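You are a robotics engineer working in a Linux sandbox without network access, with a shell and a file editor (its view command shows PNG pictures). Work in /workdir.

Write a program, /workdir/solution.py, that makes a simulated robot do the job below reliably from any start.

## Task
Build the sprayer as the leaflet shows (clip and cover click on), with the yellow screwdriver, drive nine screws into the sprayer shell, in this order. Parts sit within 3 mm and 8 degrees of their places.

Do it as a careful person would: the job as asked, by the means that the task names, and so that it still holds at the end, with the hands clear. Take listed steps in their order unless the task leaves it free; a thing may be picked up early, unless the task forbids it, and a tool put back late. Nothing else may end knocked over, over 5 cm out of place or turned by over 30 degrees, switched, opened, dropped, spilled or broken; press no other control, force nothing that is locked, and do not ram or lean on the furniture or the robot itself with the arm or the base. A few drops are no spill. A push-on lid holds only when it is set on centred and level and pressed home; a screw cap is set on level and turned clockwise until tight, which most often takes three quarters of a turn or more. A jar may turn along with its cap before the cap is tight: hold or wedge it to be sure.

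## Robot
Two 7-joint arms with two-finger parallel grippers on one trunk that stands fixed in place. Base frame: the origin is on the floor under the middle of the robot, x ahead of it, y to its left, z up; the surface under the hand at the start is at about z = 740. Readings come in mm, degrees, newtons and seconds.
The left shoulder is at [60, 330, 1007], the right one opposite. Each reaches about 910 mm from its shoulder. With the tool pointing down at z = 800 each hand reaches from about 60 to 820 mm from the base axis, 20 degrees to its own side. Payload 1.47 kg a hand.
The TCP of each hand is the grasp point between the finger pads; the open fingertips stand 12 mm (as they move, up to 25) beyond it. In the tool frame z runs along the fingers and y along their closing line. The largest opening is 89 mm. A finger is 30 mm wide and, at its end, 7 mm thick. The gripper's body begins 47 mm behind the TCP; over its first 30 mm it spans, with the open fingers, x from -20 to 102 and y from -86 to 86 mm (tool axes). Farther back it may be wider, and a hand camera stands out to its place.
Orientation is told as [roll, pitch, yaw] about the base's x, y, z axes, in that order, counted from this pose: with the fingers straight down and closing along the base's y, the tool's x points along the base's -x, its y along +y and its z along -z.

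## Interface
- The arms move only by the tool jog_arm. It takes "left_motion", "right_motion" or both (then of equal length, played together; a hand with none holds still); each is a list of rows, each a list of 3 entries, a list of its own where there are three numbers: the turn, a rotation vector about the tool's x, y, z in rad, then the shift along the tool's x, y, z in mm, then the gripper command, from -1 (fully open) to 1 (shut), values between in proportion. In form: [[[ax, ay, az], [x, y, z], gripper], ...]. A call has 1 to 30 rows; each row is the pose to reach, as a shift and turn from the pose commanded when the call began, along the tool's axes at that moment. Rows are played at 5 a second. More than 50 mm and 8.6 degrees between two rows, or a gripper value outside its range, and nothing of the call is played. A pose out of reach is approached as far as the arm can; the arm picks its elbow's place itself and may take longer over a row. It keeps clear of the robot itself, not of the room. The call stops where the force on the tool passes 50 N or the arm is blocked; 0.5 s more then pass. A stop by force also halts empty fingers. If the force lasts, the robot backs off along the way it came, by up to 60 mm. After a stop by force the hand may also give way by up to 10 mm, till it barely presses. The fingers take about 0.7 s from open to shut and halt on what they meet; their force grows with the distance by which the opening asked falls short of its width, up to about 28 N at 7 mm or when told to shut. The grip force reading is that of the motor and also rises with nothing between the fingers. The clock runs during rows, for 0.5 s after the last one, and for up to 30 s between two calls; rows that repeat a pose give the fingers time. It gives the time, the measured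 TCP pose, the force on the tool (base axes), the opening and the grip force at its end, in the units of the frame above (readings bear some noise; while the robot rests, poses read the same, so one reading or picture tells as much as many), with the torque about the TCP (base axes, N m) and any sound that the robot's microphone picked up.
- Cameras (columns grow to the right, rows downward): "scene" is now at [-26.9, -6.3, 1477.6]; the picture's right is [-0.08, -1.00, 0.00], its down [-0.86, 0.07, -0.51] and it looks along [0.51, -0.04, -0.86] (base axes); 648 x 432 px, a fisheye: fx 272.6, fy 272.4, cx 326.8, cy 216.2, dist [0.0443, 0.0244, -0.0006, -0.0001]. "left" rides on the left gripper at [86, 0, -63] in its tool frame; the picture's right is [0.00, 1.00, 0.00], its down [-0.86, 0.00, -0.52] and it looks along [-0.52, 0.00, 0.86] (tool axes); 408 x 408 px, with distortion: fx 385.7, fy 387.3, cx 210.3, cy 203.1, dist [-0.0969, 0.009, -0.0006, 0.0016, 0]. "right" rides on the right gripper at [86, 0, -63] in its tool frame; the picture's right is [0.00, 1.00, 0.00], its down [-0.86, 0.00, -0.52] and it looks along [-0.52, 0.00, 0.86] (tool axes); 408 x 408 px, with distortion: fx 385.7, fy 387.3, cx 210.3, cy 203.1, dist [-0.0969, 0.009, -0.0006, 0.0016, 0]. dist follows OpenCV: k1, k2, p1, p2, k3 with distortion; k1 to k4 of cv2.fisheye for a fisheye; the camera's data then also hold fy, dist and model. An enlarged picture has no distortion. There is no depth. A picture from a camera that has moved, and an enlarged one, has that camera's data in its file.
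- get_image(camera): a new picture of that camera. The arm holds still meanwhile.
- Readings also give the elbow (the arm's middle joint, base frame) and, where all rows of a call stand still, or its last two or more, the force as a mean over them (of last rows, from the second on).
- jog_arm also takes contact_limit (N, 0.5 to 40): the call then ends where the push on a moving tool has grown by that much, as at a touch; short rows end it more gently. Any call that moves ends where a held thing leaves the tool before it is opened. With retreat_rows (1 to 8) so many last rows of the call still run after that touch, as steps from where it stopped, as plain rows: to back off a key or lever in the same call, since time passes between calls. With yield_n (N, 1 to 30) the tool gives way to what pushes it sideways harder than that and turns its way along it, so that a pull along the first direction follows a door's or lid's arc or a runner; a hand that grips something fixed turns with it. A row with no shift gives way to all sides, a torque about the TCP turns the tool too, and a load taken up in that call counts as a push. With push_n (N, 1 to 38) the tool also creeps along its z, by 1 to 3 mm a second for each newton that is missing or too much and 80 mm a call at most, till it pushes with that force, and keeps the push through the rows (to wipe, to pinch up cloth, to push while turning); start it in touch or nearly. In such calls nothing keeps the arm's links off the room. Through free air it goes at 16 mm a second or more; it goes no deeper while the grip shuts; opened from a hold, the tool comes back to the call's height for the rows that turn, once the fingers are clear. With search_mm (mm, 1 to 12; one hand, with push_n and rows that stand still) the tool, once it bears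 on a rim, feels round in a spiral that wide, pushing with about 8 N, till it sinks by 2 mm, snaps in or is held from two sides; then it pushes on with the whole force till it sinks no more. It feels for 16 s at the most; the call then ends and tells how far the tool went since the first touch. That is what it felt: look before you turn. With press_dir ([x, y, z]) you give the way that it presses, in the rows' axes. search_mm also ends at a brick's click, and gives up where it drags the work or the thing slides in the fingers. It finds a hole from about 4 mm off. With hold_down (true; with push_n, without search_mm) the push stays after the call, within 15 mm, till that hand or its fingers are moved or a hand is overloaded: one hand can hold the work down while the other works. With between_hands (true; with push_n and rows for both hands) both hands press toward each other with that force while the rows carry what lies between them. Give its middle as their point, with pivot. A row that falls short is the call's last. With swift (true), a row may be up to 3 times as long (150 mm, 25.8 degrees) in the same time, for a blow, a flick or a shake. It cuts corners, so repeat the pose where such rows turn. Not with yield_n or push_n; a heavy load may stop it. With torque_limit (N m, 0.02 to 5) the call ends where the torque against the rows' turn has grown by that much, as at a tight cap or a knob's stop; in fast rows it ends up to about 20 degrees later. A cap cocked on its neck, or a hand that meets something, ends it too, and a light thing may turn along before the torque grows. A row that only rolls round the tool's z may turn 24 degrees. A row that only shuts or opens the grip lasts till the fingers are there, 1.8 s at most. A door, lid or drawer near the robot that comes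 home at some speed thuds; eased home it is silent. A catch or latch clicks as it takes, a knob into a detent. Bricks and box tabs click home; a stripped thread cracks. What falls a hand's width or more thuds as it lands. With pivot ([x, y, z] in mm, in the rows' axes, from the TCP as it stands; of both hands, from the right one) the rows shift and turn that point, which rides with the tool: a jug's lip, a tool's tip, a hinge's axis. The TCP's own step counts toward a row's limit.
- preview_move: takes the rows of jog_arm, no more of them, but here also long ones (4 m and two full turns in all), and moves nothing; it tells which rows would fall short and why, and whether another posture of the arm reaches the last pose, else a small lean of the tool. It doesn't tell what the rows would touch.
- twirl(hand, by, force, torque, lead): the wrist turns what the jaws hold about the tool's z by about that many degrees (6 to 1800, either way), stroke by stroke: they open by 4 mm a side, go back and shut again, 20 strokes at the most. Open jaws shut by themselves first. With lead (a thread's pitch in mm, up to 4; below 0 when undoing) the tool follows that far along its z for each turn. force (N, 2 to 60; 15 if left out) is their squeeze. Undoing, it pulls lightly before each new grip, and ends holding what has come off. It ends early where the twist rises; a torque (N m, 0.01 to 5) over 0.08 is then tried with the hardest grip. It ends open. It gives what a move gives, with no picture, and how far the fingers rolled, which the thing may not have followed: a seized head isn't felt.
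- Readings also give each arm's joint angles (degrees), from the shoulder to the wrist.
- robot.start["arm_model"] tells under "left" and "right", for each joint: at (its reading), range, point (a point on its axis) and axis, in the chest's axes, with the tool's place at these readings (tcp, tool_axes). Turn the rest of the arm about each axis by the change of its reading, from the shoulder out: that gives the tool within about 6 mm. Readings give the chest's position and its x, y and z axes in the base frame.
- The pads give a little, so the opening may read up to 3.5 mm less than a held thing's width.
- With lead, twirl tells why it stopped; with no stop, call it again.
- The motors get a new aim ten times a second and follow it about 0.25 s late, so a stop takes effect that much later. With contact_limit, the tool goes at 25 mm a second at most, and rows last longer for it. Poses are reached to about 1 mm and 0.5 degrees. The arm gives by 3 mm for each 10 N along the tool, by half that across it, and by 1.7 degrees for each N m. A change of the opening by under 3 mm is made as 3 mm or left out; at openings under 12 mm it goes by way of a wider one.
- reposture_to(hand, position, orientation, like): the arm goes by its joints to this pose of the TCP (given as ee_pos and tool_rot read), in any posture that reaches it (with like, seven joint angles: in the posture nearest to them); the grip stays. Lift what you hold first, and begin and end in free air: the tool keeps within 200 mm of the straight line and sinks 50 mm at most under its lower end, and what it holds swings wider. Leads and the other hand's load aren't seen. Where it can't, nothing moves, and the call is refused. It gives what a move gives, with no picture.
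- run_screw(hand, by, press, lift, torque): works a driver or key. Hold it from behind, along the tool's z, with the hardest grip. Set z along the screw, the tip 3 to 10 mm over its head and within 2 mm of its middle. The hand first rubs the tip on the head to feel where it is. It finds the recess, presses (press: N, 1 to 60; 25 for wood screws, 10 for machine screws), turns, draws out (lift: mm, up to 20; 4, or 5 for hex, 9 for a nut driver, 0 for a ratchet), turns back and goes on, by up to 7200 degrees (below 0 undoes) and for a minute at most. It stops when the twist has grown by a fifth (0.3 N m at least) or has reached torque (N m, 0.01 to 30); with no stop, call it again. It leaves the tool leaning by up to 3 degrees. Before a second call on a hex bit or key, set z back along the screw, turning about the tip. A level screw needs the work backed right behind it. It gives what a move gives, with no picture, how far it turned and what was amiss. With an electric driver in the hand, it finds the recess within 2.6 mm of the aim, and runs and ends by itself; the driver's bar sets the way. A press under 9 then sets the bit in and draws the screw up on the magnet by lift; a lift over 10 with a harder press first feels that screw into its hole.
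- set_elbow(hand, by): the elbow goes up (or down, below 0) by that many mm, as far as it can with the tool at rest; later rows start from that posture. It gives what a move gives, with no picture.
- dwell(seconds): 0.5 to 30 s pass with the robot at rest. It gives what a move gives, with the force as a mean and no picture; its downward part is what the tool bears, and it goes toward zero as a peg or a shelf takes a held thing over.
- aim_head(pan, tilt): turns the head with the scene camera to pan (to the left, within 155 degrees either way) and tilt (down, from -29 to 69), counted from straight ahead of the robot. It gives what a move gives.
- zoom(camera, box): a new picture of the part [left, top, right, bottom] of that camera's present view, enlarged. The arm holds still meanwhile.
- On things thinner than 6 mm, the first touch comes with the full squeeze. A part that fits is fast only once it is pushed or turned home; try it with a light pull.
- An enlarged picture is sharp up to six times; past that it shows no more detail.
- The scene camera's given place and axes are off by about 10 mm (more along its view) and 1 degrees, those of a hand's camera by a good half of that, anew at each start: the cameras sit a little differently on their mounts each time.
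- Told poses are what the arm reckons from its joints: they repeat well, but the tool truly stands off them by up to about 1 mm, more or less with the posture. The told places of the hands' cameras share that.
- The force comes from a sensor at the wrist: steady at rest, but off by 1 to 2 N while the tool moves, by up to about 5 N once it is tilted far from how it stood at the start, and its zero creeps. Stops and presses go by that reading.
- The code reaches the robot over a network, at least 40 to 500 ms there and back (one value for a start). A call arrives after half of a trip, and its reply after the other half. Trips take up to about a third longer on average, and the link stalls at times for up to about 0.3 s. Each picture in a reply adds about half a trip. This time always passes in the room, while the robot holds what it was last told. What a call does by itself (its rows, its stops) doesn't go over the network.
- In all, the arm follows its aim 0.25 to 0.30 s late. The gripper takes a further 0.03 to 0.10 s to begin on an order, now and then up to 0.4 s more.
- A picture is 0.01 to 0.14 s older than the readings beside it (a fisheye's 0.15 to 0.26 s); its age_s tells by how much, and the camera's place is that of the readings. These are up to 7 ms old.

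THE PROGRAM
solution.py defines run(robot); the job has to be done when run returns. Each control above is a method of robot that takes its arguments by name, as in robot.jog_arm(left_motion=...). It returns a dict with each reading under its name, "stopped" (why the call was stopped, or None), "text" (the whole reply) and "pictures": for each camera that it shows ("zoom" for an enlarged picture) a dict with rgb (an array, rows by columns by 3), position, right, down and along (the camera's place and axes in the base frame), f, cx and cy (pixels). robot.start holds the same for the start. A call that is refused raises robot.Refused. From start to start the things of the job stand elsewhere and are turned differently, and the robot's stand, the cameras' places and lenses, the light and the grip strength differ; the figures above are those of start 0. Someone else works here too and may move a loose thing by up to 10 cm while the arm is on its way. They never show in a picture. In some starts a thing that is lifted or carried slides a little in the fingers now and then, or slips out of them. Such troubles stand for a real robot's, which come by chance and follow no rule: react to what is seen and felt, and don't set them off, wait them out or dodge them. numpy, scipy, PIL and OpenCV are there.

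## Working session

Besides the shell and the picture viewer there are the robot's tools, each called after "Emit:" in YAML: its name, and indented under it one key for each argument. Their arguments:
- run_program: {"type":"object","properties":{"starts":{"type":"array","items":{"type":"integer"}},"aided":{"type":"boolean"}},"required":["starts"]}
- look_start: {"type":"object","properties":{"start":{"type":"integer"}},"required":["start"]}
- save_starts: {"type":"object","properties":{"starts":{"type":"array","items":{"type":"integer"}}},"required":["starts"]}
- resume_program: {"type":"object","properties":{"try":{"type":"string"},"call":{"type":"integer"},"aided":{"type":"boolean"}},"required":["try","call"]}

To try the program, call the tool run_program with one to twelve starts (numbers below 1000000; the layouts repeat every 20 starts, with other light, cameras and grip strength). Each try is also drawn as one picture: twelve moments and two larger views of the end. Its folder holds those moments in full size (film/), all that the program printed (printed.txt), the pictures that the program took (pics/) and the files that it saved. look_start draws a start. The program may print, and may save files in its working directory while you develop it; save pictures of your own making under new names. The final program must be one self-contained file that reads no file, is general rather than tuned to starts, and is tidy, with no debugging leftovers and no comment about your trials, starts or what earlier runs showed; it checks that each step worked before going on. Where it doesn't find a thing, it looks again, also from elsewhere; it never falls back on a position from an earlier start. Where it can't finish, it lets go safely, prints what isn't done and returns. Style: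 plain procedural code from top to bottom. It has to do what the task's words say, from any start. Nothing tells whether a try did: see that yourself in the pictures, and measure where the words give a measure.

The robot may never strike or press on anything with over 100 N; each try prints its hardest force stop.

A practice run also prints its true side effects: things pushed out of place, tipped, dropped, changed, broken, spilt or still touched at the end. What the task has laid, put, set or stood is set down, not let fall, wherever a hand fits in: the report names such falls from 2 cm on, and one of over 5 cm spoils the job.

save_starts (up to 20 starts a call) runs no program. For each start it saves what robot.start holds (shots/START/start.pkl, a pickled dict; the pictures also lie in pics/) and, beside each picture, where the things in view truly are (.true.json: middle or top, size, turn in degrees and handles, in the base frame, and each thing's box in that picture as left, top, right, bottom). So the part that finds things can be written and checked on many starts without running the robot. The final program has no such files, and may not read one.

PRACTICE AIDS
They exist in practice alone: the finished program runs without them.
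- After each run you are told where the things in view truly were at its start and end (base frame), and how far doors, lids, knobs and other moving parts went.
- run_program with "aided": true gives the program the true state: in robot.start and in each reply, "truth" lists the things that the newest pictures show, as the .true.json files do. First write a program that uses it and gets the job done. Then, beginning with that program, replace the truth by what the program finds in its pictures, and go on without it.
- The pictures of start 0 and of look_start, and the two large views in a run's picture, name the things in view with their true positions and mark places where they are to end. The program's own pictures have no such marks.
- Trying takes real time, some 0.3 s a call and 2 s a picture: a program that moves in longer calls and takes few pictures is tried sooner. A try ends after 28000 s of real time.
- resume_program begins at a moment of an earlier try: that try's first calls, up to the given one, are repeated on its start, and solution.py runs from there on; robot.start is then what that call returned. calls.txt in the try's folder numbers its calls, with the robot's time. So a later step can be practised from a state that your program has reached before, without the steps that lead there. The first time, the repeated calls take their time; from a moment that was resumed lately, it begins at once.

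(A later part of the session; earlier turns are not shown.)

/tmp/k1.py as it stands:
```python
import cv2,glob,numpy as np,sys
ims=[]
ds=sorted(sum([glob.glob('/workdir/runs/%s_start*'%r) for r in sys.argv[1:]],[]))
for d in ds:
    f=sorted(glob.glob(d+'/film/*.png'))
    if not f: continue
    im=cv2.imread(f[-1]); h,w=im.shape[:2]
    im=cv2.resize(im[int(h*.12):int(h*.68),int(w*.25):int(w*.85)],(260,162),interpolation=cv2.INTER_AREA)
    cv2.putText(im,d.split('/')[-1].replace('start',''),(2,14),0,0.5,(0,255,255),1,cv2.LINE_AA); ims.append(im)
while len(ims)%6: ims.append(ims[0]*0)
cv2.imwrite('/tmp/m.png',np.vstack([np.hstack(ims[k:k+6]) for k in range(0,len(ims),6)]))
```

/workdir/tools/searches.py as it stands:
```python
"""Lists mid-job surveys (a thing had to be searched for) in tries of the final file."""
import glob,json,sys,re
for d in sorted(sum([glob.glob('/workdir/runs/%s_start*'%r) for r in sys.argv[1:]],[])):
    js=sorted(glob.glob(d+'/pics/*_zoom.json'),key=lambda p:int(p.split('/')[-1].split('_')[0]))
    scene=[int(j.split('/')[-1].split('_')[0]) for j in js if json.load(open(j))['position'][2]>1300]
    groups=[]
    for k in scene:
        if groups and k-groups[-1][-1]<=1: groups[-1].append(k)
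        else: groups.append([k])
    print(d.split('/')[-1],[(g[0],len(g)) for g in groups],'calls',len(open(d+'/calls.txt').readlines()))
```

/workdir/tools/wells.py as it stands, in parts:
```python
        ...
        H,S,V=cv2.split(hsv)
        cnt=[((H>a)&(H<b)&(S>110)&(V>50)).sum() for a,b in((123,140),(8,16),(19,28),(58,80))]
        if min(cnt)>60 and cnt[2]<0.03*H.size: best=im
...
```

View /tmp/m.png

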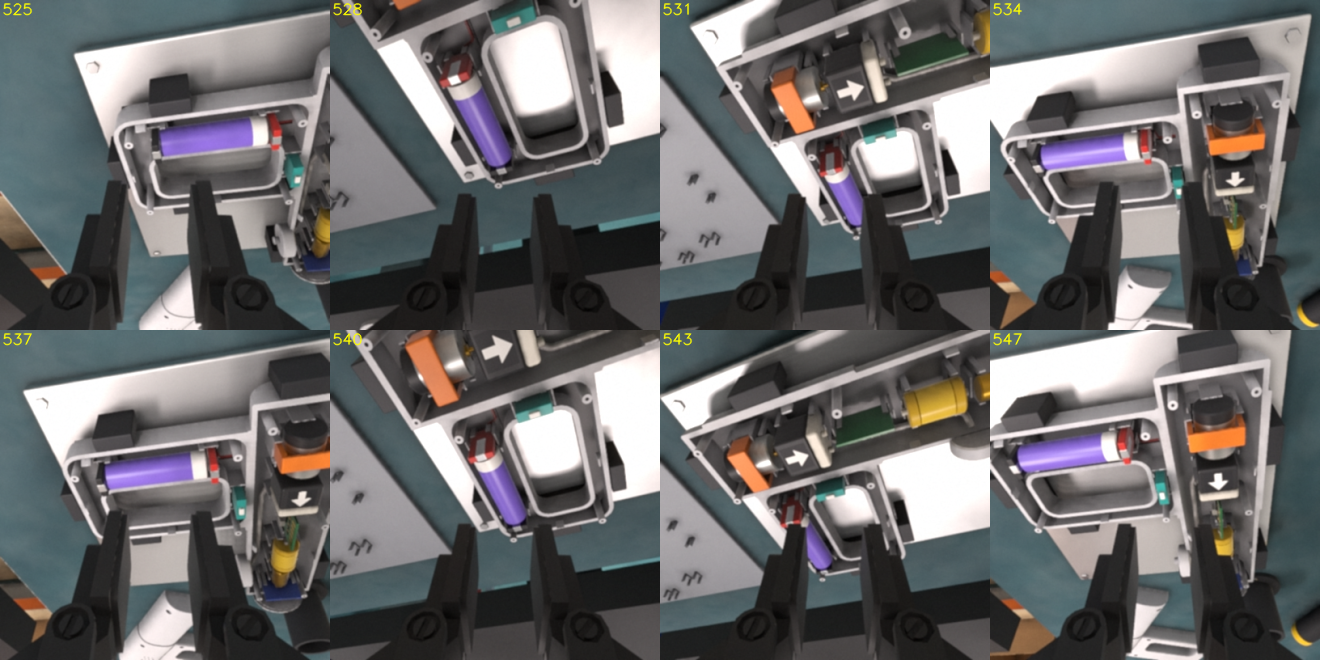

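```bash
cd /workdir && sed -n 1,420p solution.py
```

```text
"""Builds the sprayer after its leaflet and drives the nine screws.

Poses are 4 x 4 matrices in the base frame, lengths are in mm and angles in degrees.
"""
from contextlib import suppress

import cv2
import numpy as np
from scipy.ndimage import maximum_filter1d
from scipy.optimize import least_squares
from scipy.spatial import ConvexHull, cKDTree
from scipy.spatial.transform import Rotation

HANDS = ("left", "right")
SIDE = {"left": 1, "right": -1}
X, Y, Z = np.eye(3)

state = {}


class Trouble(Exception):
    """A step did not work."""


class Missing(Trouble):
    """A whole search for a thing came to nothing."""


# ---------------------------------------------------------------- poses

def shift(*xyz):
    pose = np.eye(4)
    pose[:3, 3] = np.ravel(xyz)
    return pose


def turn(axis, degrees=None):
    """A turn about an axis, or by a rotation vector in radians where no angle is given."""
    vector = np.asarray(axis, float)
    if degrees is not None:
        vector = vector / np.linalg.norm(vector) * np.radians(degrees)
    pose = np.eye(4)
    pose[:3, :3] = cv2.Rodrigues(vector)[0]
    return pose


def inverse(pose):
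    out = np.eye(4)
    out[:3, :3] = pose[:3, :3].T
    out[:3, 3] = -pose[:3, :3].T @ pose[:3, 3]
    return out


def apply(pose, points):
    return np.asarray(points, float) @ pose[:3, :3].T + pose[:3, 3]


def rotation_vector(pose):
    return Rotation.from_matrix(pose[:3, :3]).as_rotvec()


def nudge(step):
    """The pose of a small step: a rotation vector, then a shift."""
    return shift(step[3:6]) @ turn(step[:3])


def gap(a, b):
    """Distance and angle between two poses."""
    step = inverse(a) @ b
    return np.linalg.norm(step[:3, 3]), np.degrees(np.linalg.norm(rotation_vector(step)))


def blend(a, b, share):
    """The pose that lies a share of the way from a to b."""
    first = rotation_vector(a)
    return shift((1 - share) * a[:3, 3] + share * b[:3, 3]) @ turn(first) @ turn(share * rotation_vector(turn(-first) @ b))


def heading(vector):
    return np.degrees(np.arctan2(vector[1], vector[0]))


def swing(a, b):
    """The shortest turn that takes direction a to direction b."""
    axis = np.cross(a, b)
    sine = np.linalg.norm(axis)
    return turn(axis / max(sine, 1e-9) * np.arctan2(sine, np.dot(a, b)))


def raised(pose, by):
    return shift(0, 0, by) @ pose


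def pointing_down(yaw, tilt=0.0):
    """A tool orientation; a positive tilt turns the hand's camera towards the vertical."""
    return turn(Z, yaw) @ turn(Y, 180 + tilt)


# ---------------------------------------------------------------- arm kinematics

def forward(hand, joints):
    """Tool places, tool axes, Jacobians and elbow places for rows of joint angles."""
    model = state["arm_model"][hand]
    axes = np.tile(np.eye(3), (len(joints), 1, 1))
    offset = np.zeros((len(joints), 3))
    lines, points = [], []
    for j in range(7):
        axis = np.array(model["axis"][j]) / np.linalg.norm(model["axis"][j])
        point = np.array(model["point"][j])
        lines.append(axes @ axis)
        points.append(axes @ point + offset)
        cross = np.cross(np.eye(3), axis)
        angle = np.radians(joints[:, j] - model["at"][j])[:, None, None]
        axes = axes @ (np.eye(3) + np.sin(angle) * cross + (1 - np.cos(angle)) * (cross @ cross))
        offset = points[-1] - axes @ point
    tcp = axes @ np.array(model["tcp"]) + offset
    lines, points = np.stack(lines, 2), np.stack(points, 2)
    jacobian = np.concatenate([np.cross(lines, tcp[:, :, None] - points, axis=1), 200 * lines], 1)
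    return tcp + state["chest"], axes @ np.array(model["tool_axes"]).T, jacobian, points[:, :, 3] + state["chest"]


def converge(hand, poses, joints, rounds):
    """Moves rows of joint angles towards the poses. The last joint is left to turn without end."""
    low, high = np.array(state["arm_model"][hand]["range"]).T + [[6], [-6]]
    low[3], low[6], high[6] = 38, -np.inf, np.inf
    for _ in range(rounds):
        tcp, axes, jacobian, _ = forward(hand, joints)
        twist = Rotation.from_matrix(poses[:, :3, :3] @ axes.transpose(0, 2, 1)).as_rotvec()
        error = np.hstack([poses[:, :3, 3] - tcp, 200 * twist])
        damped = jacobian @ jacobian.transpose(0, 2, 1) + 50 * np.eye(6)
        step = np.degrees(jacobian.transpose(0, 2, 1) @ np.linalg.solve(damped, error[:, :, None]))[:, :, 0]
        step /= np.maximum(1, np.abs(step).max(1, keepdims=True) / 25)
        joints = np.clip(joints + step, low, high)
    return joints, np.linalg.norm(error, axis=1)


def postures(hand, poses):
    """Elbow-up joint angles for each pose, and how easy it is (below 0: strained, or out of reach)."""
    poses = np.array(poses).reshape(-1, 4, 4)
    wrist = poses[:, :3, 3] - 250 * poses[:, :3, 2] - state["arm_model"][hand]["point"][0]
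    joints = np.tile([0.0, 25, 0, 95, 0, 60, 0], (len(poses), 1))
    joints[:, 0] = state["arm_model"][hand]["axis"][0][2] * heading(wrist.T)
    _, axes, jacobian, _ = forward(hand, joints)
    across = np.cross(axes[:, :, 1], poses[:, :3, 1])
    joints[:, 6] = np.degrees(np.arctan2((across * jacobian[:, 3:, 6]).sum(1) / 200,
                                         (axes[:, :, 1] * poses[:, :3, 1]).sum(1)))
    joints, error = converge(hand, poses, joints, 14)
    joints[:, 6] = (joints[:, 6] + 180) % 360 - 180
    ease = np.min([(joints[:, 3] - 40) / 25, (165 - joints[:, 3]) / 20, (168 - np.abs(joints[:, 6])) / 20,
                   np.interp(joints[:, 5], [-60, 15, 35], [-0.4, 0, 1]), (165 - joints[:, 5]) / 20,
                   (110 - np.abs(joints[:, 4])) / 40], axis=0)
    return joints, np.where(error < 1, ease, -9)


# ---------------------------------------------------------------- moving the hands

def call(control, **arguments):
    reply = getattr(state["robot"], control)(**arguments)
    if "t" in reply:
        state["reply"] = reply
        state["heard"] += str(reply.get("heard", ""))
    return reply


def reading(hand, name):
    return np.array(state["reply"][f"{hand}_{name}"], float)


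def tool(hand):
    """The measured pose of a hand."""
    roll, pitch, yaw = reading(hand, "tool_rot")
    return shift(reading(hand, "ee_pos") + state[hand]["offset"]) @ turn(Z, yaw) @ turn(Y, pitch) @ turn(X, roll) @ turn(Y, 180)


def rows_of(hand, poses):
    steps = [inverse(state[hand]["aim"]) @ pose for pose in poses]
    return {f"{hand}_motion": [[rotation_vector(step).tolist(), step[:3, 3].tolist(), state[hand]["grip"]] for step in steps]}


def play(hand, poses, **options):
    """Plays the poses as rows and keeps track of the commanded pose. Returns why it stopped, or None."""
    arm = state[hand]
    for first in range(0, len(poses), 20):
        way = [arm["aim"], *poses[first:first + 20]]
        stop = call("jog_arm", **rows_of(hand, way[1:]), **options)["stopped"]
        distance, angle = gap(way[-1], tool(hand))
        if "push_n" in options:
            arm["aim"] = tool(hand)
        elif stop:
            arm["aim"] = blend(nearest_on_way(way, tool(hand)), tool(hand), 0)
        elif options or max(gap(way[0], way[-1])) < 0.01:
            arm["aim"] = blend(way[-1], tool(hand), 0)
        elif distance > 6 or angle > 3:
            arm["aim"], stop = tool(hand), "fell short"
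        else:
            arm["aim"] = blend(way[-1], tool(hand), np.interp(distance, [1, 2.5], [0.25, 0.9]))
        if stop:
            return stop
    return None


def nearest_on_way(way, pose):
    fine = [p for a, b in zip(way, way[1:]) for p in between(a, b, 0.25, 0.25)]
    return min(fine, key=lambda p: np.linalg.norm(p[:3, 3] - pose[:3, 3]) + np.abs(p - pose)[:3, :3].sum() * 20)


def between(a, b, step=45.0, angle=8.0, extra_twist=0.0):
    """Poses on the straight way from a to b, ending with b."""
    lean = swing(a[:3, 2], b[:3, 2])
    twist = heading((inverse(lean @ a) @ b)[:3, 0]) + extra_twist
    lean, way = rotation_vector(lean), b[:3, 3] - a[:3, 3]
    degrees = np.hypot(np.degrees(np.linalg.norm(lean)), twist)
    count = int(np.ceil(max(np.linalg.norm(way) / step, degrees / angle, 1)))
    poses = []
    for part in np.arange(1, count + 1) / count:
        pose = turn(lean * part) @ a @ turn(Z, twist * part)
        pose[:3, 3] = a[:3, 3] + way * part
        poses.append(pose)
    return poses


def through(poses, step=45.0):
    return [pose for a, b in zip(poses, poses[1:]) for pose in between(a, b, step)]


def move(hand, goal, step=45.0, **options):
    return play(hand, between(state[hand]["aim"], goal, step), **options)


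def home_in(hand, goal):
    """A short move that is repeated while the arm stands well off its goal."""
    for _ in range(3):
        if move(hand, goal):
            raise Trouble(f"the {hand} hand was stopped on its way")
        if gap(goal, tool(hand))[0] < 1.3:
            return


def set_opening(hand, width):
    """Opens or shuts the fingers and returns the opening that they reach."""
    grip = float(np.clip(1 - width / 44.4, -1, 1))
    if grip != state[hand]["grip"]:
        state[hand]["grip"] = grip
        play(hand, [state[hand]["aim"]])
    return float(reading(hand, "gripper_width"))


def follow(hand, poses):
    """The joint angles that the arm would end with after the poses, or None where it would get stuck."""
    joints = reading(hand, "joint angles")[None]
    for pose in poses:
        joints, error = converge(hand, pose[None], joints, 3)
        if error[0] > 8 or abs(joints[0, 6]) > 178:
            return None
    return joints[0]


def ground_tracks(hand, goal, extra_twist):
    """Finely spaced poses from the hand to the goal: straight, or drawn back towards the robot round something tall. The best first."""
    start, step, tracks = state[hand]["aim"], 8 if state[hand]["load"] else 11, []
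    for back in (0, 80, 160, 240):
        first, last = (shift(min(0, max(start[0, 3], goal[0, 3]) - back - pose[0, 3]), 0, 0) @ pose for pose in (start, goal))
        line = [start] + between(start, first, step) + between(first, last, step, 1.95, extra_twist) + between(last, goal, step)
        climbing = np.maximum(0, -90 - room_for(hand, line, 30)).sum()
        tracks.append((-back - climbing / 10, line))
        if not climbing:
            break
    return [line for _, line in ranked(tracks)]


def way_to(hand, goal):
    """Rows that take the hand to the goal, no higher than what stands between requires; None where the arm could not follow."""
    start, wanted = state[hand]["aim"], postures(hand, goal)[0][0]
    for extra_twist in (0, 360, -360):
        for line in ground_tracks(hand, goal, extra_twist):
            lifts = maximum_filter1d(np.maximum(0, 10 - room_for(hand, line)), 15)
            knots = [raised(line[k], lifts[k]) for k in [*range(0, len(line) - 2, 4), -1]]
            way = through([start] * int(lifts[0] > 0) + knots + [goal] * int(lifts[-1] > 0))
            end = follow(hand, way)
            if end is not None and abs(end[6] - wanted[6]) < 120:
                return way
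    return None


def clear_way_to(hand, goal):
    """Such rows, if the robot's own preview finds that they keep clear of the other arm too."""
    way = way_to(hand, goal)
    if way is not None and "fall short" not in call("preview_move", **rows_of(hand, way[::-(len(way) // 30 + 1)][::-1]))["text"]:
        return way
    return None


def reposture(hand, pose):
    """Takes the arm by its joints to a pose in free air, with the elbow up. Returns whether it went."""
    angles = Rotation.from_matrix((pose @ turn(Y, 180))[:3, :3]).as_euler("xyz", degrees=True)
    try:
        call("reposture_to", hand=hand, position=(pose[:3, 3] - state[hand]["offset"]).tolist(), orientation=angles.tolist(),
             like=postures(hand, pose)[0][0].tolist())
    except state["robot"].Refused:
        return False
    state[hand]["aim"] = pose if max(gap(pose, tool(hand))) < 3 else tool(hand)
    return True


def rise(hand, room):
    """Goes straight up until the hand has so much room below it."""
    for by in range(0, 200, 20):
        if room_for(hand, [raised(state[hand]["aim"], by)])[0] > room:
            break
    if by:
        move(hand, raised(state[hand]["aim"], by))


def twisted(hand):
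    """Whether the upper arm has wound far away from the elbow-up posture."""
    return abs(reading(hand, "joint angles")[2]) > 45


def travel(hand, goal):
    """Takes the hand to the goal, directly or else by way of a fresh posture."""
    if max(gap(state[hand]["aim"], goal)) < 1.5:
        return
    first = int(twisted(hand) and not state[hand]["load"])
    for detour in ("none", "on the spot", (450, 260, 940), (500, 330, 960), (330, 380, 1020))[first:]:
        if detour == "on the spot":
            rise(hand, 70)
            reposture(hand, state[hand]["aim"])
        elif detour != "none":
            back, turned = (shift(np.multiply(detour, [1, SIDE[hand], 1]) - pose[:3, 3]) @ pose for pose in (state[hand]["aim"], goal))
            rise(hand, 70)
            play(hand, way_to(hand, back) or between(state[hand]["aim"], back))
            reposture(hand, turned)
        way = way_to(hand, goal)
        stop = "fell short" if way is None else play(hand, way)
        if stop is None:
            return
        if stop != "fell short":
            raise Trouble(f"the {hand} hand was stopped on its way: {stop}")
    raise Trouble(f"the {hand} arm cannot get there")


def parking(hand):
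    return shift(300, 500 * SIDE[hand], 1050) @ pointing_down(90 * SIDE[hand])


def park(hand):
    travel(hand, parking(hand))


def other(hand):
    return HANDS[hand == "left"]


# ---------------------------------------------------------------- cameras

def told_pose(picture):
    left, _, right = np.linalg.svd(np.array([picture["right"], picture["down"], picture["along"]]).T)
    pose = shift(picture["position"])
    pose[:3, :3] = left @ right
    return pose


def camera_pose(camera):
    if camera == "scene":
        return state["scene"]["told"] @ state["scene"]["error"]
    return tool(camera) @ state[camera]["mount"] @ state[camera]["error"]


def pixel_in_frame(camera, point):
    """Where a point lies in a camera's plain picture, and the pixels per mm there."""
    lens = state[camera]["lens"]
    local = apply(inverse(camera_pose(camera)), point)
    radius = np.hypot(*local[:2]) / max(local[2], 1e-6)
    if lens["model"] == "fisheye":
        angle = np.arctan(radius)
        bent = angle * (1 + lens["dist"][0] * angle ** 2 + lens["dist"][1] * angle ** 4)
    else:
        bent = radius * (1 + lens["dist"][0] * min(radius, 1) ** 2)
    pixel = [lens["cx"], lens["cy"]] + lens["f"] * bent * local[:2] / max(np.hypot(*local[:2]), 1e-6)
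    return pixel, lens["f"] / np.linalg.norm(local)


def look(camera, point, field):
    """An enlarged picture about a point, some field mm wide."""
    pixel, scale = pixel_in_frame(camera, point)
    size = np.array(state[camera]["lens"]["rgb"].shape[1::-1])
    half = min(scale * field, size[1]) / 2
    middle = np.clip(pixel, half, size - half)
    picture = call("zoom", camera=camera, box=[*(middle - half).tolist(), *(middle + half).tolist()])["pictures"]["zoom"]
    told = shift(state[camera]["offset"]) @ told_pose(picture)
    rgb = np.clip(np.asarray(picture["rgb"]) * state[camera]["gains"], 0, 255).astype(np.uint8)
    return {"camera": camera, "rgb": rgb, "told": told, "pose": told @ state[camera]["error"],
            "f": picture["f"], "middle": np.array([picture["cx"], picture["cy"]]),
            "hands": {h: (tool(h), float(reading(h, "gripper_width"))) for h in HANDS}}


def project(view, points):
    local = apply(inverse(view["pose"]), points)
    return view["middle"] + view["f"] * local[..., :2] / local[..., 2:]


def in_sight(view, points):
    pixels = project(view, points)
    return (apply(inverse(view["pose"]), points)[..., 2] > 50) & ((pixels > 0) & (pixels < view["rgb"].shape[1::-1])).all(-1)


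def on_level(view, pixels, height):
    """The points at a given height that are seen at the pixels."""
    flat = (np.asarray(pixels, float) - view["middle"]) / view["f"]
    rays = np.concatenate([flat, np.ones_like(flat[..., :1])], -1) @ view["pose"][:3, :3].T
    eye = view["pose"][:3, 3]
    return eye + rays * (height - eye[2]) / rays[..., 2:]


def scale_at(view, point):
    return view["f"] / apply(inverse(view["pose"]), point)[2]


def viewpoint(hand, point, distance, yaw, tilt):
    """The tool pose that puts the point in the middle of the hand's picture."""
```

Emit:
run_program:
  starts: [530,531,532,533,534,535,536,537,538,539]

```text
start 530: the program ran to its end; ended at 1133 s after 806 calls; force stops 0; side effects: none; picture: runs/074_start530/film.png
truly, at the start (base frame, mm): pump motor middle [634.0, 215.0, 760.0], turned -116.0 degrees; pump head middle [358.0, 58.0, 753.0], turned 98.0 degrees; green circuit board middle [596.0, 84.0, 763.0], turned -105.0 degrees; line filter middle [569.0, 233.0, 758.0], turned -116.0 degrees; brass jet middle [551.0, 164.0, 755.0], turned 75.0 degrees; blue lamp board middle [532.0, 98.0, 761.0], turned -105.0 degrees; red contact middle [511.0, 201.0, 762.0], turned -105.0 degrees; black contact middle [463.0, 214.0, 762.0], turned -105.0 degrees; sprayer cell middle [501.0, 262.0, 757.0], turned -105.0 degrees; teal micro switch middle [388.0, -36.0, 750.0], turned 52.0 degrees; orange motor clip middle [720.0, -74.0, 746.0], turned 24.0 degrees; sprayer cover middle [503.0, -455.0, 753.0], turned 109.0 degrees; yellow screwdriver middle [428.0, -213.0, 757.0], turned -177.0 degrees; sprayer shell middle [553.0, -150.0, 771.0], turned -90.0 degrees; grey parts board middle [541.0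, 170.0, 749.0], turned -105.0 degrees
truly, at the end (base frame, mm): pump motor middle [612.0, -73.0, 778.0], turned -72.0 degrees; pump head middle [612.0, -109.0, 778.0], turned -90.0 degrees; green circuit board middle [610.0, -148.0, 777.0], turned -90.0 degrees; line filter middle [612.0, -189.0, 778.0], turned -72.0 degrees; brass jet middle [613.0, -233.0, 778.0], turned -13.0 degrees; blue lamp board middle [612.0, -240.0, 781.0], turned -89.0 degrees; red contact middle [558.0, -74.0, 777.0], turned -90.0 degrees; black contact middle [487.0, -74.0, 777.0], turned -90.0 degrees; sprayer cell middle [523.0, -74.0, 780.0], turned -90.0 degrees; orange motor clip middle [613.0, -73.0, 784.0], turned -90.0 degrees; sprayer cover middle [553.0, -150.0, 791.0], turned -90.0 degrees; yellow screwdriver middle [427.0, -212.0, 757.0], turned -177.0 degrees; sprayer shell middle [553.0, -150.0, 771.0], turned -90.0 degrees

start 531: the program ran to its end; ended at 1087 s after 730 calls; force stops 0; side effects: none; picture: runs/074_start531/film.png
truly, at the start (base frame, mm): pump motor middle [519.0, 295.0, 760.0], turned -106.0 degrees; pump head middle [628.0, 152.0, 753.0], turned -36.0 degrees; green circuit board middle [505.0, 160.0, 763.0], turned -95.0 degrees; line filter middle [452.0, 301.0, 758.0], turned -106.0 degrees; brass jet middle [446.0, 230.0, 755.0], turned 86.0 degrees; blue lamp board middle [440.0, 161.0, 761.0], turned -95.0 degrees; red contact middle [400.0, 259.0, 762.0], turned -95.0 degrees; black contact middle [351.0, 263.0, 762.0], turned -95.0 degrees; sprayer cell middle [379.0, 317.0, 757.0], turned -95.0 degrees; orange motor clip middle [365.0, 412.0, 746.0], turned -112.0 degrees; sprayer cover middle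 [540.0, -395.0, 753.0], turned 10.0 degrees; yellow screwdriver middle [484.0, -218.0, 757.0], turned -105.0 degrees; sprayer shell middle [503.0, -50.0, 771.0], turned -90.0 degrees; grey parts board middle [436.0, 234.0, 749.0], turned -95.0 degrees; leaflet middle [774.0, 88.0, 873.0], turned -93.0 degrees
truly, at the end (base frame, mm): pump motor middle [563.0, 27.0, 778.0], turned -70.0 degrees; pump head middle [563.0, -9.0, 778.0], turned -90.0 degrees; green circuit board middle [561.0, -47.0, 777.0], turned -90.0 degrees; line filter middle [563.0, -88.0, 778.0], turned -69.0 degrees; brass jet middle [563.0, -133.0, 778.0], turned 30.0 degrees; blue lamp board middle [563.0, -140.0, 781.0], turned -90.0 degrees; red contact middle [509.0, 26.0, 777.0], turned -90.0 degrees; black contact middle [437.0, 25.0, 777.0], turned -90.0 degrees; sprayer cell middle [474.0, 25.0, 780.0], turned -90.0 degrees; orange motor clip middle [563.0, 27.0, 784.0], turned -89.0 degrees; sprayer cover middle [503.0, -49.0, 791.0], turned -90.0 degrees; yellow screwdriver middle [410.0, -263.0, 757.0], turned -106.0 degrees; sprayer shell middle [503.0, -50.0, 771.0], turned -90.0 degrees; grey parts board middle [436.0, 234.0, 749.0], turned -95.0 degrees

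start 532: the program ran to its end; ended at 1234 s after 789 calls; force stops 0; side effects: none; picture: runs/074_start532/film.png
truly, at the start (base frame, mm): pump motor middle [545.0, 270.0, 760.0], turned -98.0 degrees; pump head middle [367.0, 337.0, 756.0], turned 50.0 degrees; green circuit board middle [537.0, 134.0, 763.0], turned -93.0 degrees; line filter middle [478.0, 273.0, 758.0], turned -98.0 degrees; brass jet middle [475.0, 202.0, 755.0], turned 87.0 degrees; sprayer cell middle [405.0, 287.0, 757.0], turned -93.0 degrees; teal micro switch middle [569.0, 213.0, 756.0], turned 112.0 degrees; orange motor clip middle [331.0, 18.0, 746.0], turned 43.0 degrees; sprayer cover middle [475.0, -418.0, 753.0], turned -104.0 degrees; yellow screwdriver middle [713.0, -312.0, 757.0], turned 129.0 degrees; sprayer shell middle [503.0, -100.0, 771.0], turned -90.0 degrees; grey parts board middle [465.0, 206.0, 749.0], turned -93.0 degrees; motor stock box middle [813.0, 410.0, 770.0], turned -88.0 degrees; leaflet middle [801.0, 5.0, 873.0], turned -98.0 degrees; motor stock box middle [808.0, 500.0, 770.0], turned -93.0 degrees; motor stock box middle [923.0, 330.0, 770.0], turned -89.0 degrees
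truly, at the end (base frame, mm): pump motor middle [563.0, -23.0, 778.0], turned -68.0 degrees; line filter middle [563.0, -138.0, 778.0], turned -69.0 degrees; brass jet middle [563.0, -183.0, 778.0], turned 35.0 degrees; teal micro switch middle [525.0, -62.0, 780.0], turned -90.0 degrees; sprayer cover middle [504.0, -99.0, 791.0], turned -90.0 degrees; yellow screwdriver middle [715.0, -310.0, 757.0], turned 129.0 degrees; sprayer shell middle [504.0, -99.0, 771.0], turned -90.0 degrees

start 533: the program ran to its end; ended at 1471 s after 798 calls; force stops 0; side effects: none; picture: runs/074_start533/film.png
truly, at the start (base frame, mm): pump motor middle [483.0, 180.0, 760.0], turned -101.0 degrees; pump head middle [566.0, 97.0, 753.0], turned 60.0 degrees; green circuit board middle [481.0, 44.0, 763.0], turned -90.0 degrees; line filter middle [416.0, 181.0, 758.0], turned -101.0 degrees; brass jet middle [416.0, 110.0, 755.0], turned 90.0 degrees; blue lamp board middle [416.0, 41.0, 761.0], turned -90.0 degrees; red contact middle [368.0, 135.0, 762.0], turned -90.0 degrees; black contact middle [318.0, 135.0, 762.0], turned -90.0 degrees; sprayer cell middle [342.0, 191.0, 757.0], turned -90.0 degrees; teal micro switch middle [256.0, 161.0, 750.0], turned 89.0 degrees; orange motor clip middle [435.0, 322.0, 746.0], turned 27.0 degrees; sprayer cover middle [471.0, -460.0, 753.0], turned 170.0 degrees; yellow screwdriver middle [614.0, 2.0, 757.0], turned -170.0 degrees; sprayer shell middle [453.0, -150.0, 771.0], turned -90.0 degrees; grey parts board middle [406.0, 113.0, 749.0], turned -90.0 degrees; leaflet middle [785.0, -42.0, 873.0], turned -91.0 degrees
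truly, at the end (base frame, mm): pump motor middle [513.0, -74.0, 778.0], turned -78.0 degrees; pump head middle [513.0, -108.0, 778.0], turned -90.0 degrees; green circuit board middle [511.0, -147.0, 777.0], turned -90.0 degrees; line filter middle [513.0, -188.0, 778.0], turned -78.0 degrees; brass jet middle [513.0, -233.0, 778.0], turned -32.0 degrees; blue lamp board middle [513.0, -240.0, 781.0], turned -90.0 degrees; red contact middle [460.0, -74.0, 777.0], turned -90.0 degrees; black contact middle [387.0, -74.0, 777.0], turned -89.0 degrees; sprayer cell middle [424.0, -74.0, 780.0], turned -90.0 degrees; orange motor clip middle [513.0, -73.0, 784.0], turned -90.0 degrees; sprayer cover middle [453.0, -149.0, 791.0], turned -90.0 degrees; yellow screwdriver middle [616.0, 2.0, 757.0], turned -169.0 degrees; sprayer shell middle [453.0, -150.0, 771.0], turned -90.0 degrees

start 534: the program ran to its end; ended at 1183 s after 787 calls; force stops 0; side effects: none; picture: runs/074_start534/film.png
truly, at the start (base frame, mm): pump motor middle [648.0, 293.0, 760.0], turned -100.0 degrees; pump head middle [401.0, 280.0, 753.0], turned 36.0 degrees; green circuit board middle [646.0, 157.0, 763.0], turned -90.0 degrees; line filter middle [581.0, 293.0, 758.0], turned -100.0 degrees; brass jet middle [581.0, 222.0, 755.0], turned 91.0 degrees; blue lamp board middle [581.0, 153.0, 761.0], turned -90.0 degrees; red contact middle [533.0, 247.0, 762.0], turned -90.0 degrees; black contact middle [483.0, 247.0, 762.0], turned -90.0 degrees; sprayer cell middle [507.0, 303.0, 757.0], turned -90.0 degrees; teal micro switch middle [560.0, 356.0, 743.0], turned -169.0 degrees; orange motor clip middle [712.0, 279.0, 746.0], turned -35.0 degrees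; sprayer cover middle [528.0, -335.0, 753.0], turned -90.0 degrees; yellow screwdriver middle [375.0, 18.0, 757.0], turned 161.0 degrees; sprayer shell middle [603.0, -50.0, 771.0], turned -90.0 degrees; grey parts board middle [571.0, 225.0, 749.0], turned -90.0 degrees
truly, at the end (base frame, mm): pump motor middle [662.0, 26.0, 778.0], turned -63.0 degrees; pump head middle [662.0, -9.0, 778.0], turned -90.0 degrees; green circuit board middle [660.0, -48.0, 777.0], turned -90.0 degrees; line filter middle [663.0, -89.0, 778.0], turned -76.0 degrees; brass jet middle [662.0, -134.0, 778.0], turned -51.0 degrees; blue lamp board middle [662.0, -140.0, 781.0], turned -91.0 degrees; red contact middle [608.0, 25.0, 777.0], turned -90.0 degrees; black contact middle [537.0, 25.0, 777.0], turned -90.0 degrees; sprayer cell middle [573.0, 26.0, 780.0], turned -90.0 degrees; teal micro switch middle [624.0, -13.0, 780.0], turned 90.0 degrees; orange motor clip middle [663.0, 27.0, 784.0], turned -91.0 degrees; sprayer cover middle [603.0, -49.0, 791.0], turned -90.0 degrees; yellow screwdriver middle [377.0, 18.0, 757.0], turned 160.0 degrees; sprayer shell middle [603.0, -50.0, 771.0], turned -90.0 degrees

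start 535: the program ran to its end; ended at 1080 s after 780 calls; force stops 0; side effects: none; picture: runs/074_start535/film.png
truly, at the start (base frame, mm): pump motor middle [453.0, 230.0, 760.0], turned -84.0 degrees; pump head middle [586.0, 72.0, 753.0], turned 42.0 degrees; green circuit board middle [491.0, 100.0, 763.0], turned -73.0 degrees; line filter middle [389.0, 211.0, 758.0], turned -84.0 degrees; brass jet middle [410.0, 143.0, 755.0], turned 107.0 degrees; blue lamp board middle [430.0, 77.0, 761.0], turned -73.0 degrees; red contact middle [356.0, 153.0, 762.0], turned -73.0 degrees; black contact middle [308.0, 138.0, 762.0], turned -73.0 degrees; sprayer cell middle [315.0, 199.0, 757.0], turned -73.0 degrees; orange motor clip middle [621.0, 129.0, 746.0], turned 57.0 degrees; sprayer cover middle [477.0, -475.0, 753.0], turned -149.0 degrees; yellow screwdriver middle [621.0, -124.0, 757.0], turned 7.0 degrees; sprayer shell middle [453.0, -150.0, 771.0], turned -90.0 degrees; grey parts board middle [399.0, 143.0, 749.0], turned -73.0 degrees; leaflet middle [769.0, 2.0, 873.0], turned -92.0 degrees
truly, at the end (base frame, mm): pump motor middle [513.0, -73.0, 778.0], turned -76.0 degrees; pump head middle [513.0, -109.0, 778.0], turned -90.0 degrees; green circuit board middle [511.0, -148.0, 777.0], turned -90.0 degrees; line filter middle [513.0, -189.0, 778.0], turned -76.0 degrees; brass jet middle [514.0, -233.0, 778.0], turned -20.0 degrees; blue lamp board middle [514.0, -240.0, 781.0], turned -90.0 degrees; red contact middle [460.0, -75.0, 777.0], turned -90.0 degrees; black contact middle [387.0, -75.0, 777.0], turned -91.0 degrees; sprayer cell middle [424.0, -75.0, 780.0], turned -90.0 degrees; orange motor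 clip middle [513.0, -73.0, 784.0], turned -89.0 degrees; sprayer cover middle [453.0, -150.0, 791.0], turned -90.0 degrees; yellow screwdriver middle [622.0, -124.0, 757.0], turned 7.0 degrees; sprayer shell middle [453.0, -150.0, 771.0], turned -90.0 degrees

start 536: the program ran to its end; ended at 974 s after 728 calls; force stops 0; side effects: none; picture: runs/074_start536/film.png
truly, at the start (base frame, mm): pump motor middle [548.0, 235.0, 760.0], turned -108.0 degrees; pump head middle [658.0, -116.0, 753.0], turned -66.0 degrees; green circuit board middle [531.0, 100.0, 763.0], turned -96.0 degrees; line filter middle [482.0, 242.0, 758.0], turned -108.0 degrees; brass jet middle [474.0, 172.0, 755.0], turned 84.0 degrees; blue lamp board middle [466.0, 103.0, 761.0], turned -96.0 degrees; red contact middle [429.0, 202.0, 762.0], turned -96.0 degrees; black contact middle [379.0, 207.0, 762.0], turned -96.0 degrees; sprayer cell middle [409.0, 260.0, 757.0], turned -96.0 degrees; teal micro switch middle [626.0, 180.0, 750.0], turned 165.0 degrees; orange motor clip middle [591.0, 240.0, 750.0], turned -6.0 degrees; sprayer cover middle [562.0, -489.0, 753.0], turned 35.0 degrees; yellow screwdriver middle [435.0, -276.0, 757.0], turned -52.0 degrees; sprayer shell middle [503.0, -100.0, 771.0], turned -90.0 degrees; grey parts board middle [464.0, 176.0, 749.0], turned -96.0 degrees
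truly, at the end (base frame, mm): pump motor middle [563.0, -23.0, 778.0], turned -79.0 degrees; pump head middle [563.0, -59.0, 778.0], turned -89.0 degrees; green circuit board middle [561.0, -98.0, 777.0], turned -90.0 degrees; line filter middle [563.0, -138.0, 778.0], turned -79.0 degrees; brass jet middle [563.0, -183.0, 778.0], turned -43.0 degrees; blue lamp board middle [562.0, -191.0, 781.0], turned -90.0 degrees; red contact middle [508.0, -24.0, 777.0], turned -90.0 degrees; black contact middle [437.0, -25.0, 777.0], turned -91.0 degrees; sprayer cell middle [473.0, -25.0, 780.0], turned -91.0 degrees; teal micro switch middle [525.0, -62.0, 780.0], turned -90.0 degrees; orange motor clip middle [563.0, -23.0, 784.0], turned -90.0 degrees; sprayer cover middle [503.0, -100.0, 791.0], turned -90.0 degrees; yellow screwdriver middle [431.0, -275.0, 757.0], turned -53.0 degrees; sprayer shell middle [503.0, -100.0, 771.0], turned -90.0 degrees

start 537: the program ran to its end; ended at 1097 s after 781 calls; force stops 0; side effects: none; picture: runs/074_start537/film.png
truly, at the start (base frame, mm): pump motor middle [477.0, 293.0, 760.0], turned -103.0 degrees; pump head middle [276.0, -39.0, 753.0], turned -67.0 degrees; green circuit board middle [469.0, 157.0, 763.0], turned -92.0 degrees; line filter middle [410.0, 295.0, 758.0], turned -103.0 degrees; brass jet middle [407.0, 224.0, 755.0], turned 89.0 degrees; blue lamp board middle [404.0, 156.0, 761.0], turned -92.0 degrees; red contact middle [360.0, 251.0, 762.0], turned -92.0 degrees; black contact middle [310.0, 253.0, 762.0], turned -92.0 degrees; sprayer cell middle [336.0, 308.0, 757.0], turned -92.0 degrees; teal micro switch middle [445.0, 231.0, 756.0], turned 105.0 degrees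; orange motor clip middle [568.0, 369.0, 746.0], turned 24.0 degrees; sprayer cover middle [378.0, -438.0, 753.0], turned -11.0 degrees; yellow screwdriver middle [589.0, -342.0, 757.0], turned -17.0 degrees; sprayer shell middle [453.0, -50.0, 771.0], turned -90.0 degrees; grey parts board middle [397.0, 228.0, 749.0], turned -92.0 degrees; leaflet middle [736.0, 33.0, 873.0], turned -88.0 degrees
truly, at the end (base frame, mm): pump motor middle [513.0, 26.0, 778.0], turned -83.0 degrees; green circuit board middle [511.0, -48.0, 777.0], turned -90.0 degrees; line filter middle [513.0, -89.0, 778.0], turned -83.0 degrees; brass jet middle [514.0, -134.0, 778.0], turned -60.0 degrees; blue lamp board middle [513.0, -140.0, 781.0], turned -90.0 degrees; red contact middle [459.0, 25.0, 777.0], turned -90.0 degrees; black contact middle [388.0, 25.0, 777.0], turned -90.0 degrees; sprayer cell middle [424.0, 25.0, 780.0], turned -90.0 degrees; teal micro switch middle [475.0, -13.0, 780.0], turned -89.0 degrees; orange motor clip middle [513.0, 27.0, 784.0], turned -90.0 degrees; sprayer cover middle [453.0, -50.0, 791.0], turned -90.0 degrees; yellow screwdriver middle [587.0, -340.0, 757.0], turned -17.0 degrees; sprayer shell middle [453.0, -50.0, 771.0], turned -90.0 degrees; grey parts board middle [397.0, 228.0, 749.0], turned -92.0 degrees

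start 538: the program ran to its end; ended at 1424 s after 835 calls; force stops 0; side effects: none; picture: runs/074_start538/film.png
truly, at the start (base frame, mm): pump motor middle [617.0, 243.0, 760.0], turned -93.0 degrees; pump head middle [747.0, -12.0, 753.0], turned 107.0 degrees; green circuit board middle [632.0, 108.0, 763.0], turned -83.0 degrees; line filter middle [551.0, 235.0, 758.0], turned -93.0 degrees; brass jet middle [560.0, 165.0, 755.0], turned 98.0 degrees; blue lamp board middle [568.0, 96.0, 761.0], turned -83.0 degrees; red contact middle [509.0, 183.0, 762.0], turned -83.0 degrees; black contact middle [459.0, 177.0, 762.0], turned -83.0 degrees; sprayer cell middle [476.0, 236.0, 757.0], turned -83.0 degrees; teal micro switch middle [563.0, 303.0, 750.0], turned 177.0 degrees; orange motor clip middle [805.0, 5.0, 746.0], turned -161.0 degrees; sprayer cover middle [496.0, -409.0, 753.0], turned -89.0 degrees; yellow screwdriver middle [656.0, -373.0, 757.0], turned -2.0 degrees; sprayer shell middle [603.0, -100.0, 771.0], turned -90.0 degrees; grey parts board middle [549.0, 166.0, 749.0], turned -83.0 degrees
truly, at the end (base frame, mm): pump motor middle [662.0, -24.0, 778.0], turned -152.0 degrees; green circuit board middle [661.0, -98.0, 777.0], turned -90.0 degrees; line filter middle [662.0, -138.0, 778.0], turned -85.0 degrees; brass jet middle [662.0, -184.0, 778.0], turned -70.0 degrees; blue lamp board middle [662.0, -190.0, 781.0], turned -90.0 degrees; red contact middle [608.0, -25.0, 777.0], turned -90.0 degrees; black contact middle [537.0, -24.0, 777.0], turned -90.0 degrees; sprayer cell middle [573.0, -25.0, 780.0], turned -90.0 degrees; teal micro switch middle [624.0, -62.0, 780.0], turned -90.0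 degrees; orange motor clip middle [663.0, -23.0, 784.0], turned -90.0 degrees; sprayer cover middle [603.0, -99.0, 791.0], turned -90.0 degrees; yellow screwdriver middle [656.0, -374.0, 757.0], turned -3.0 degrees; sprayer shell middle [603.0, -100.0, 771.0], turned -90.0 degrees

start 539: the program ran to its end; ended at 1364 s after 860 calls; force stops 0; side effects: none; picture: runs/074_start539/film.png
truly, at the start (base frame, mm): pump motor middle [610.0, 285.0, 760.0], turned -92.0 degrees; pump head middle [780.0, 76.0, 753.0], turned 72.0 degrees; green circuit board middle [629.0, 150.0, 763.0], turned -81.0 degrees; line filter middle [544.0, 275.0, 758.0], turned -92.0 degrees; brass jet middle [555.0, 205.0, 755.0], turned 100.0 degrees; blue lamp board middle [566.0, 136.0, 761.0], turned -81.0 degrees; red contact middle [504.0, 222.0, 762.0], turned -81.0 degrees; black contact middle [454.0, 214.0, 762.0], turned -81.0 degrees; sprayer cell middle [469.0, 273.0, 757.0], turned -81.0 degrees; teal micro switch middle [678.0, 51.0, 743.0], turned 8.0 degrees; orange motor clip middle [420.0, -31.0, 746.0], turned -33.0 degrees; sprayer cover middle [553.0, -383.0, 753.0], turned 89.0 degrees; yellow screwdriver middle [432.0, -108.0, 760.0], turned 84.0 degrees; sprayer shell middle [603.0, -100.0, 771.0], turned -90.0 degrees; grey parts board middle [544.0, 206.0, 749.0], turned -81.0 degrees
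truly, at the end (base frame, mm): pump motor middle [663.0, -23.0, 778.0], turned -78.0 degrees; green circuit board middle [660.0, -98.0, 777.0], turned -90.0 degrees; line filter middle [662.0, -139.0, 778.0], turned -78.0 degrees; brass jet middle [663.0, -184.0, 778.0], turned -43.0 degrees; blue lamp board middle [662.0, -190.0, 781.0], turned -90.0 degrees; red contact middle [609.0, -25.0, 777.0], turned -90.0 degrees; black contact middle [537.0, -24.0, 777.0], turned -90.0 degrees; sprayer cell middle [574.0, -25.0, 780.0], turned -90.0 degrees; sprayer cover middle [603.0, -100.0, 791.0], turned -90.0 degrees; yellow screwdriver middle [433.0, -108.0, 760.0], turned 84.0 degrees; sprayer shell middle [603.0, -100.0, 771.0], turned -90.0 degrees
```

```bash
cd /workdir; grep -nE "#" solution.py | grep -v -- "# -----" | cut -c1-190; echo; grep -nE "open\(|pickle|import |truth|say\(|keep\(|imwrite|print\(" solution.py | cut -c1-170
```

```text
513:# Each part's axes are those of the shell once it is in: x towards the tip, y away from the grip, z up.
520:# From the middle of the nest: the corners of the bench, and how far back the lower edge of the leaning sign hangs over it.
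563:# The cover has next to no play towards the shell's nose piece, so it is set on a little to the rear.
569:# Where each part sits in the shell, in the order of the leaflet, and where it waits on the parts board.
607:# The two halves of the housing are recognised by their screw holes.
611:# Along which of its axes the fingers may close on a thing, and how wide it is there.
617:# A circuit board that has fallen flat is pinched by its edges, with the fingertips pressed on the bench.
620:# A clip that is wedged somewhere is drawn out by a leg: the pieces there, their middle, the axis, the width and the risk.
624:# The big things are taken by a piece near their centre of weight: the grip's front bar, and the driver's waist.
631:# Turns after which a part shows the same outline, so that only its button or its arrow tells them apart.
635:# The ways in which a thing can lie: as in the shell, on an end, on a side, or upside down.
821:# Hue, its spread, and the least saturation. They allow for overexposure, which pales a colour and turns yellow greenish.
824:# The brightness at which a grey begins to count, and from which it counts in full.

5:from contextlib import suppress
7:import cv2
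8:import numpy as np
9:from scipy.ndimage import maximum_filter1d
10:from scipy.optimize import least_squares
11:from scipy.spatial import ConvexHull, cKDTree
12:from scipy.spatial.transform import Rotation
2420:        print(f"Stopped: {trouble}. Not done: {', '.join(name for name in steps if name not in state['done'])}.")
2424:        print(f"The hands could not be got clear: {trouble}.")
```

```bash
cd /workdir && for d in runs/074_*; do echo $d $(wc -c < $d/printed.txt); cat $d/printed.txt; done; python tools/searches.py 074; python /tmp/k1.py 074; cp /tmp/m.png /tmp/end074.png; sed -i 's/(S>110)/(S>80)/; s/(8,16),(19,28)/(4,16),(19,32)/' tools/wells.py; python tools/wells.py 074
```

```text
runs/074_start530 0
runs/074_start531 0
runs/074_start532 0
runs/074_start533 0
runs/074_start534 0
runs/074_start535 0
runs/074_start536 0
runs/074_start537 0
runs/074_start538 0
runs/074_start539 0
074_start530 [(6, 11), (93, 10), (158, 10)] calls 806
074_start531 [(6, 11), (91, 5), (97, 5)] calls 730
074_start532 [(7, 11), (93, 10)] calls 789
074_start533 [(6, 7), (14, 4), (96, 5), (102, 5)] calls 798
074_start534 [(7, 11), (93, 10)] calls 787
074_start535 [(7, 11), (94, 10)] calls 780
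074_start536 [(8, 11), (91, 10)] calls 728
074_start537 [(7, 11), (89, 10)] calls 781
074_start538 [(6, 11), (97, 3), (101, 7)] calls 835
074_start539 [(9, 11), (97, 5), (103, 5)] calls 860
```

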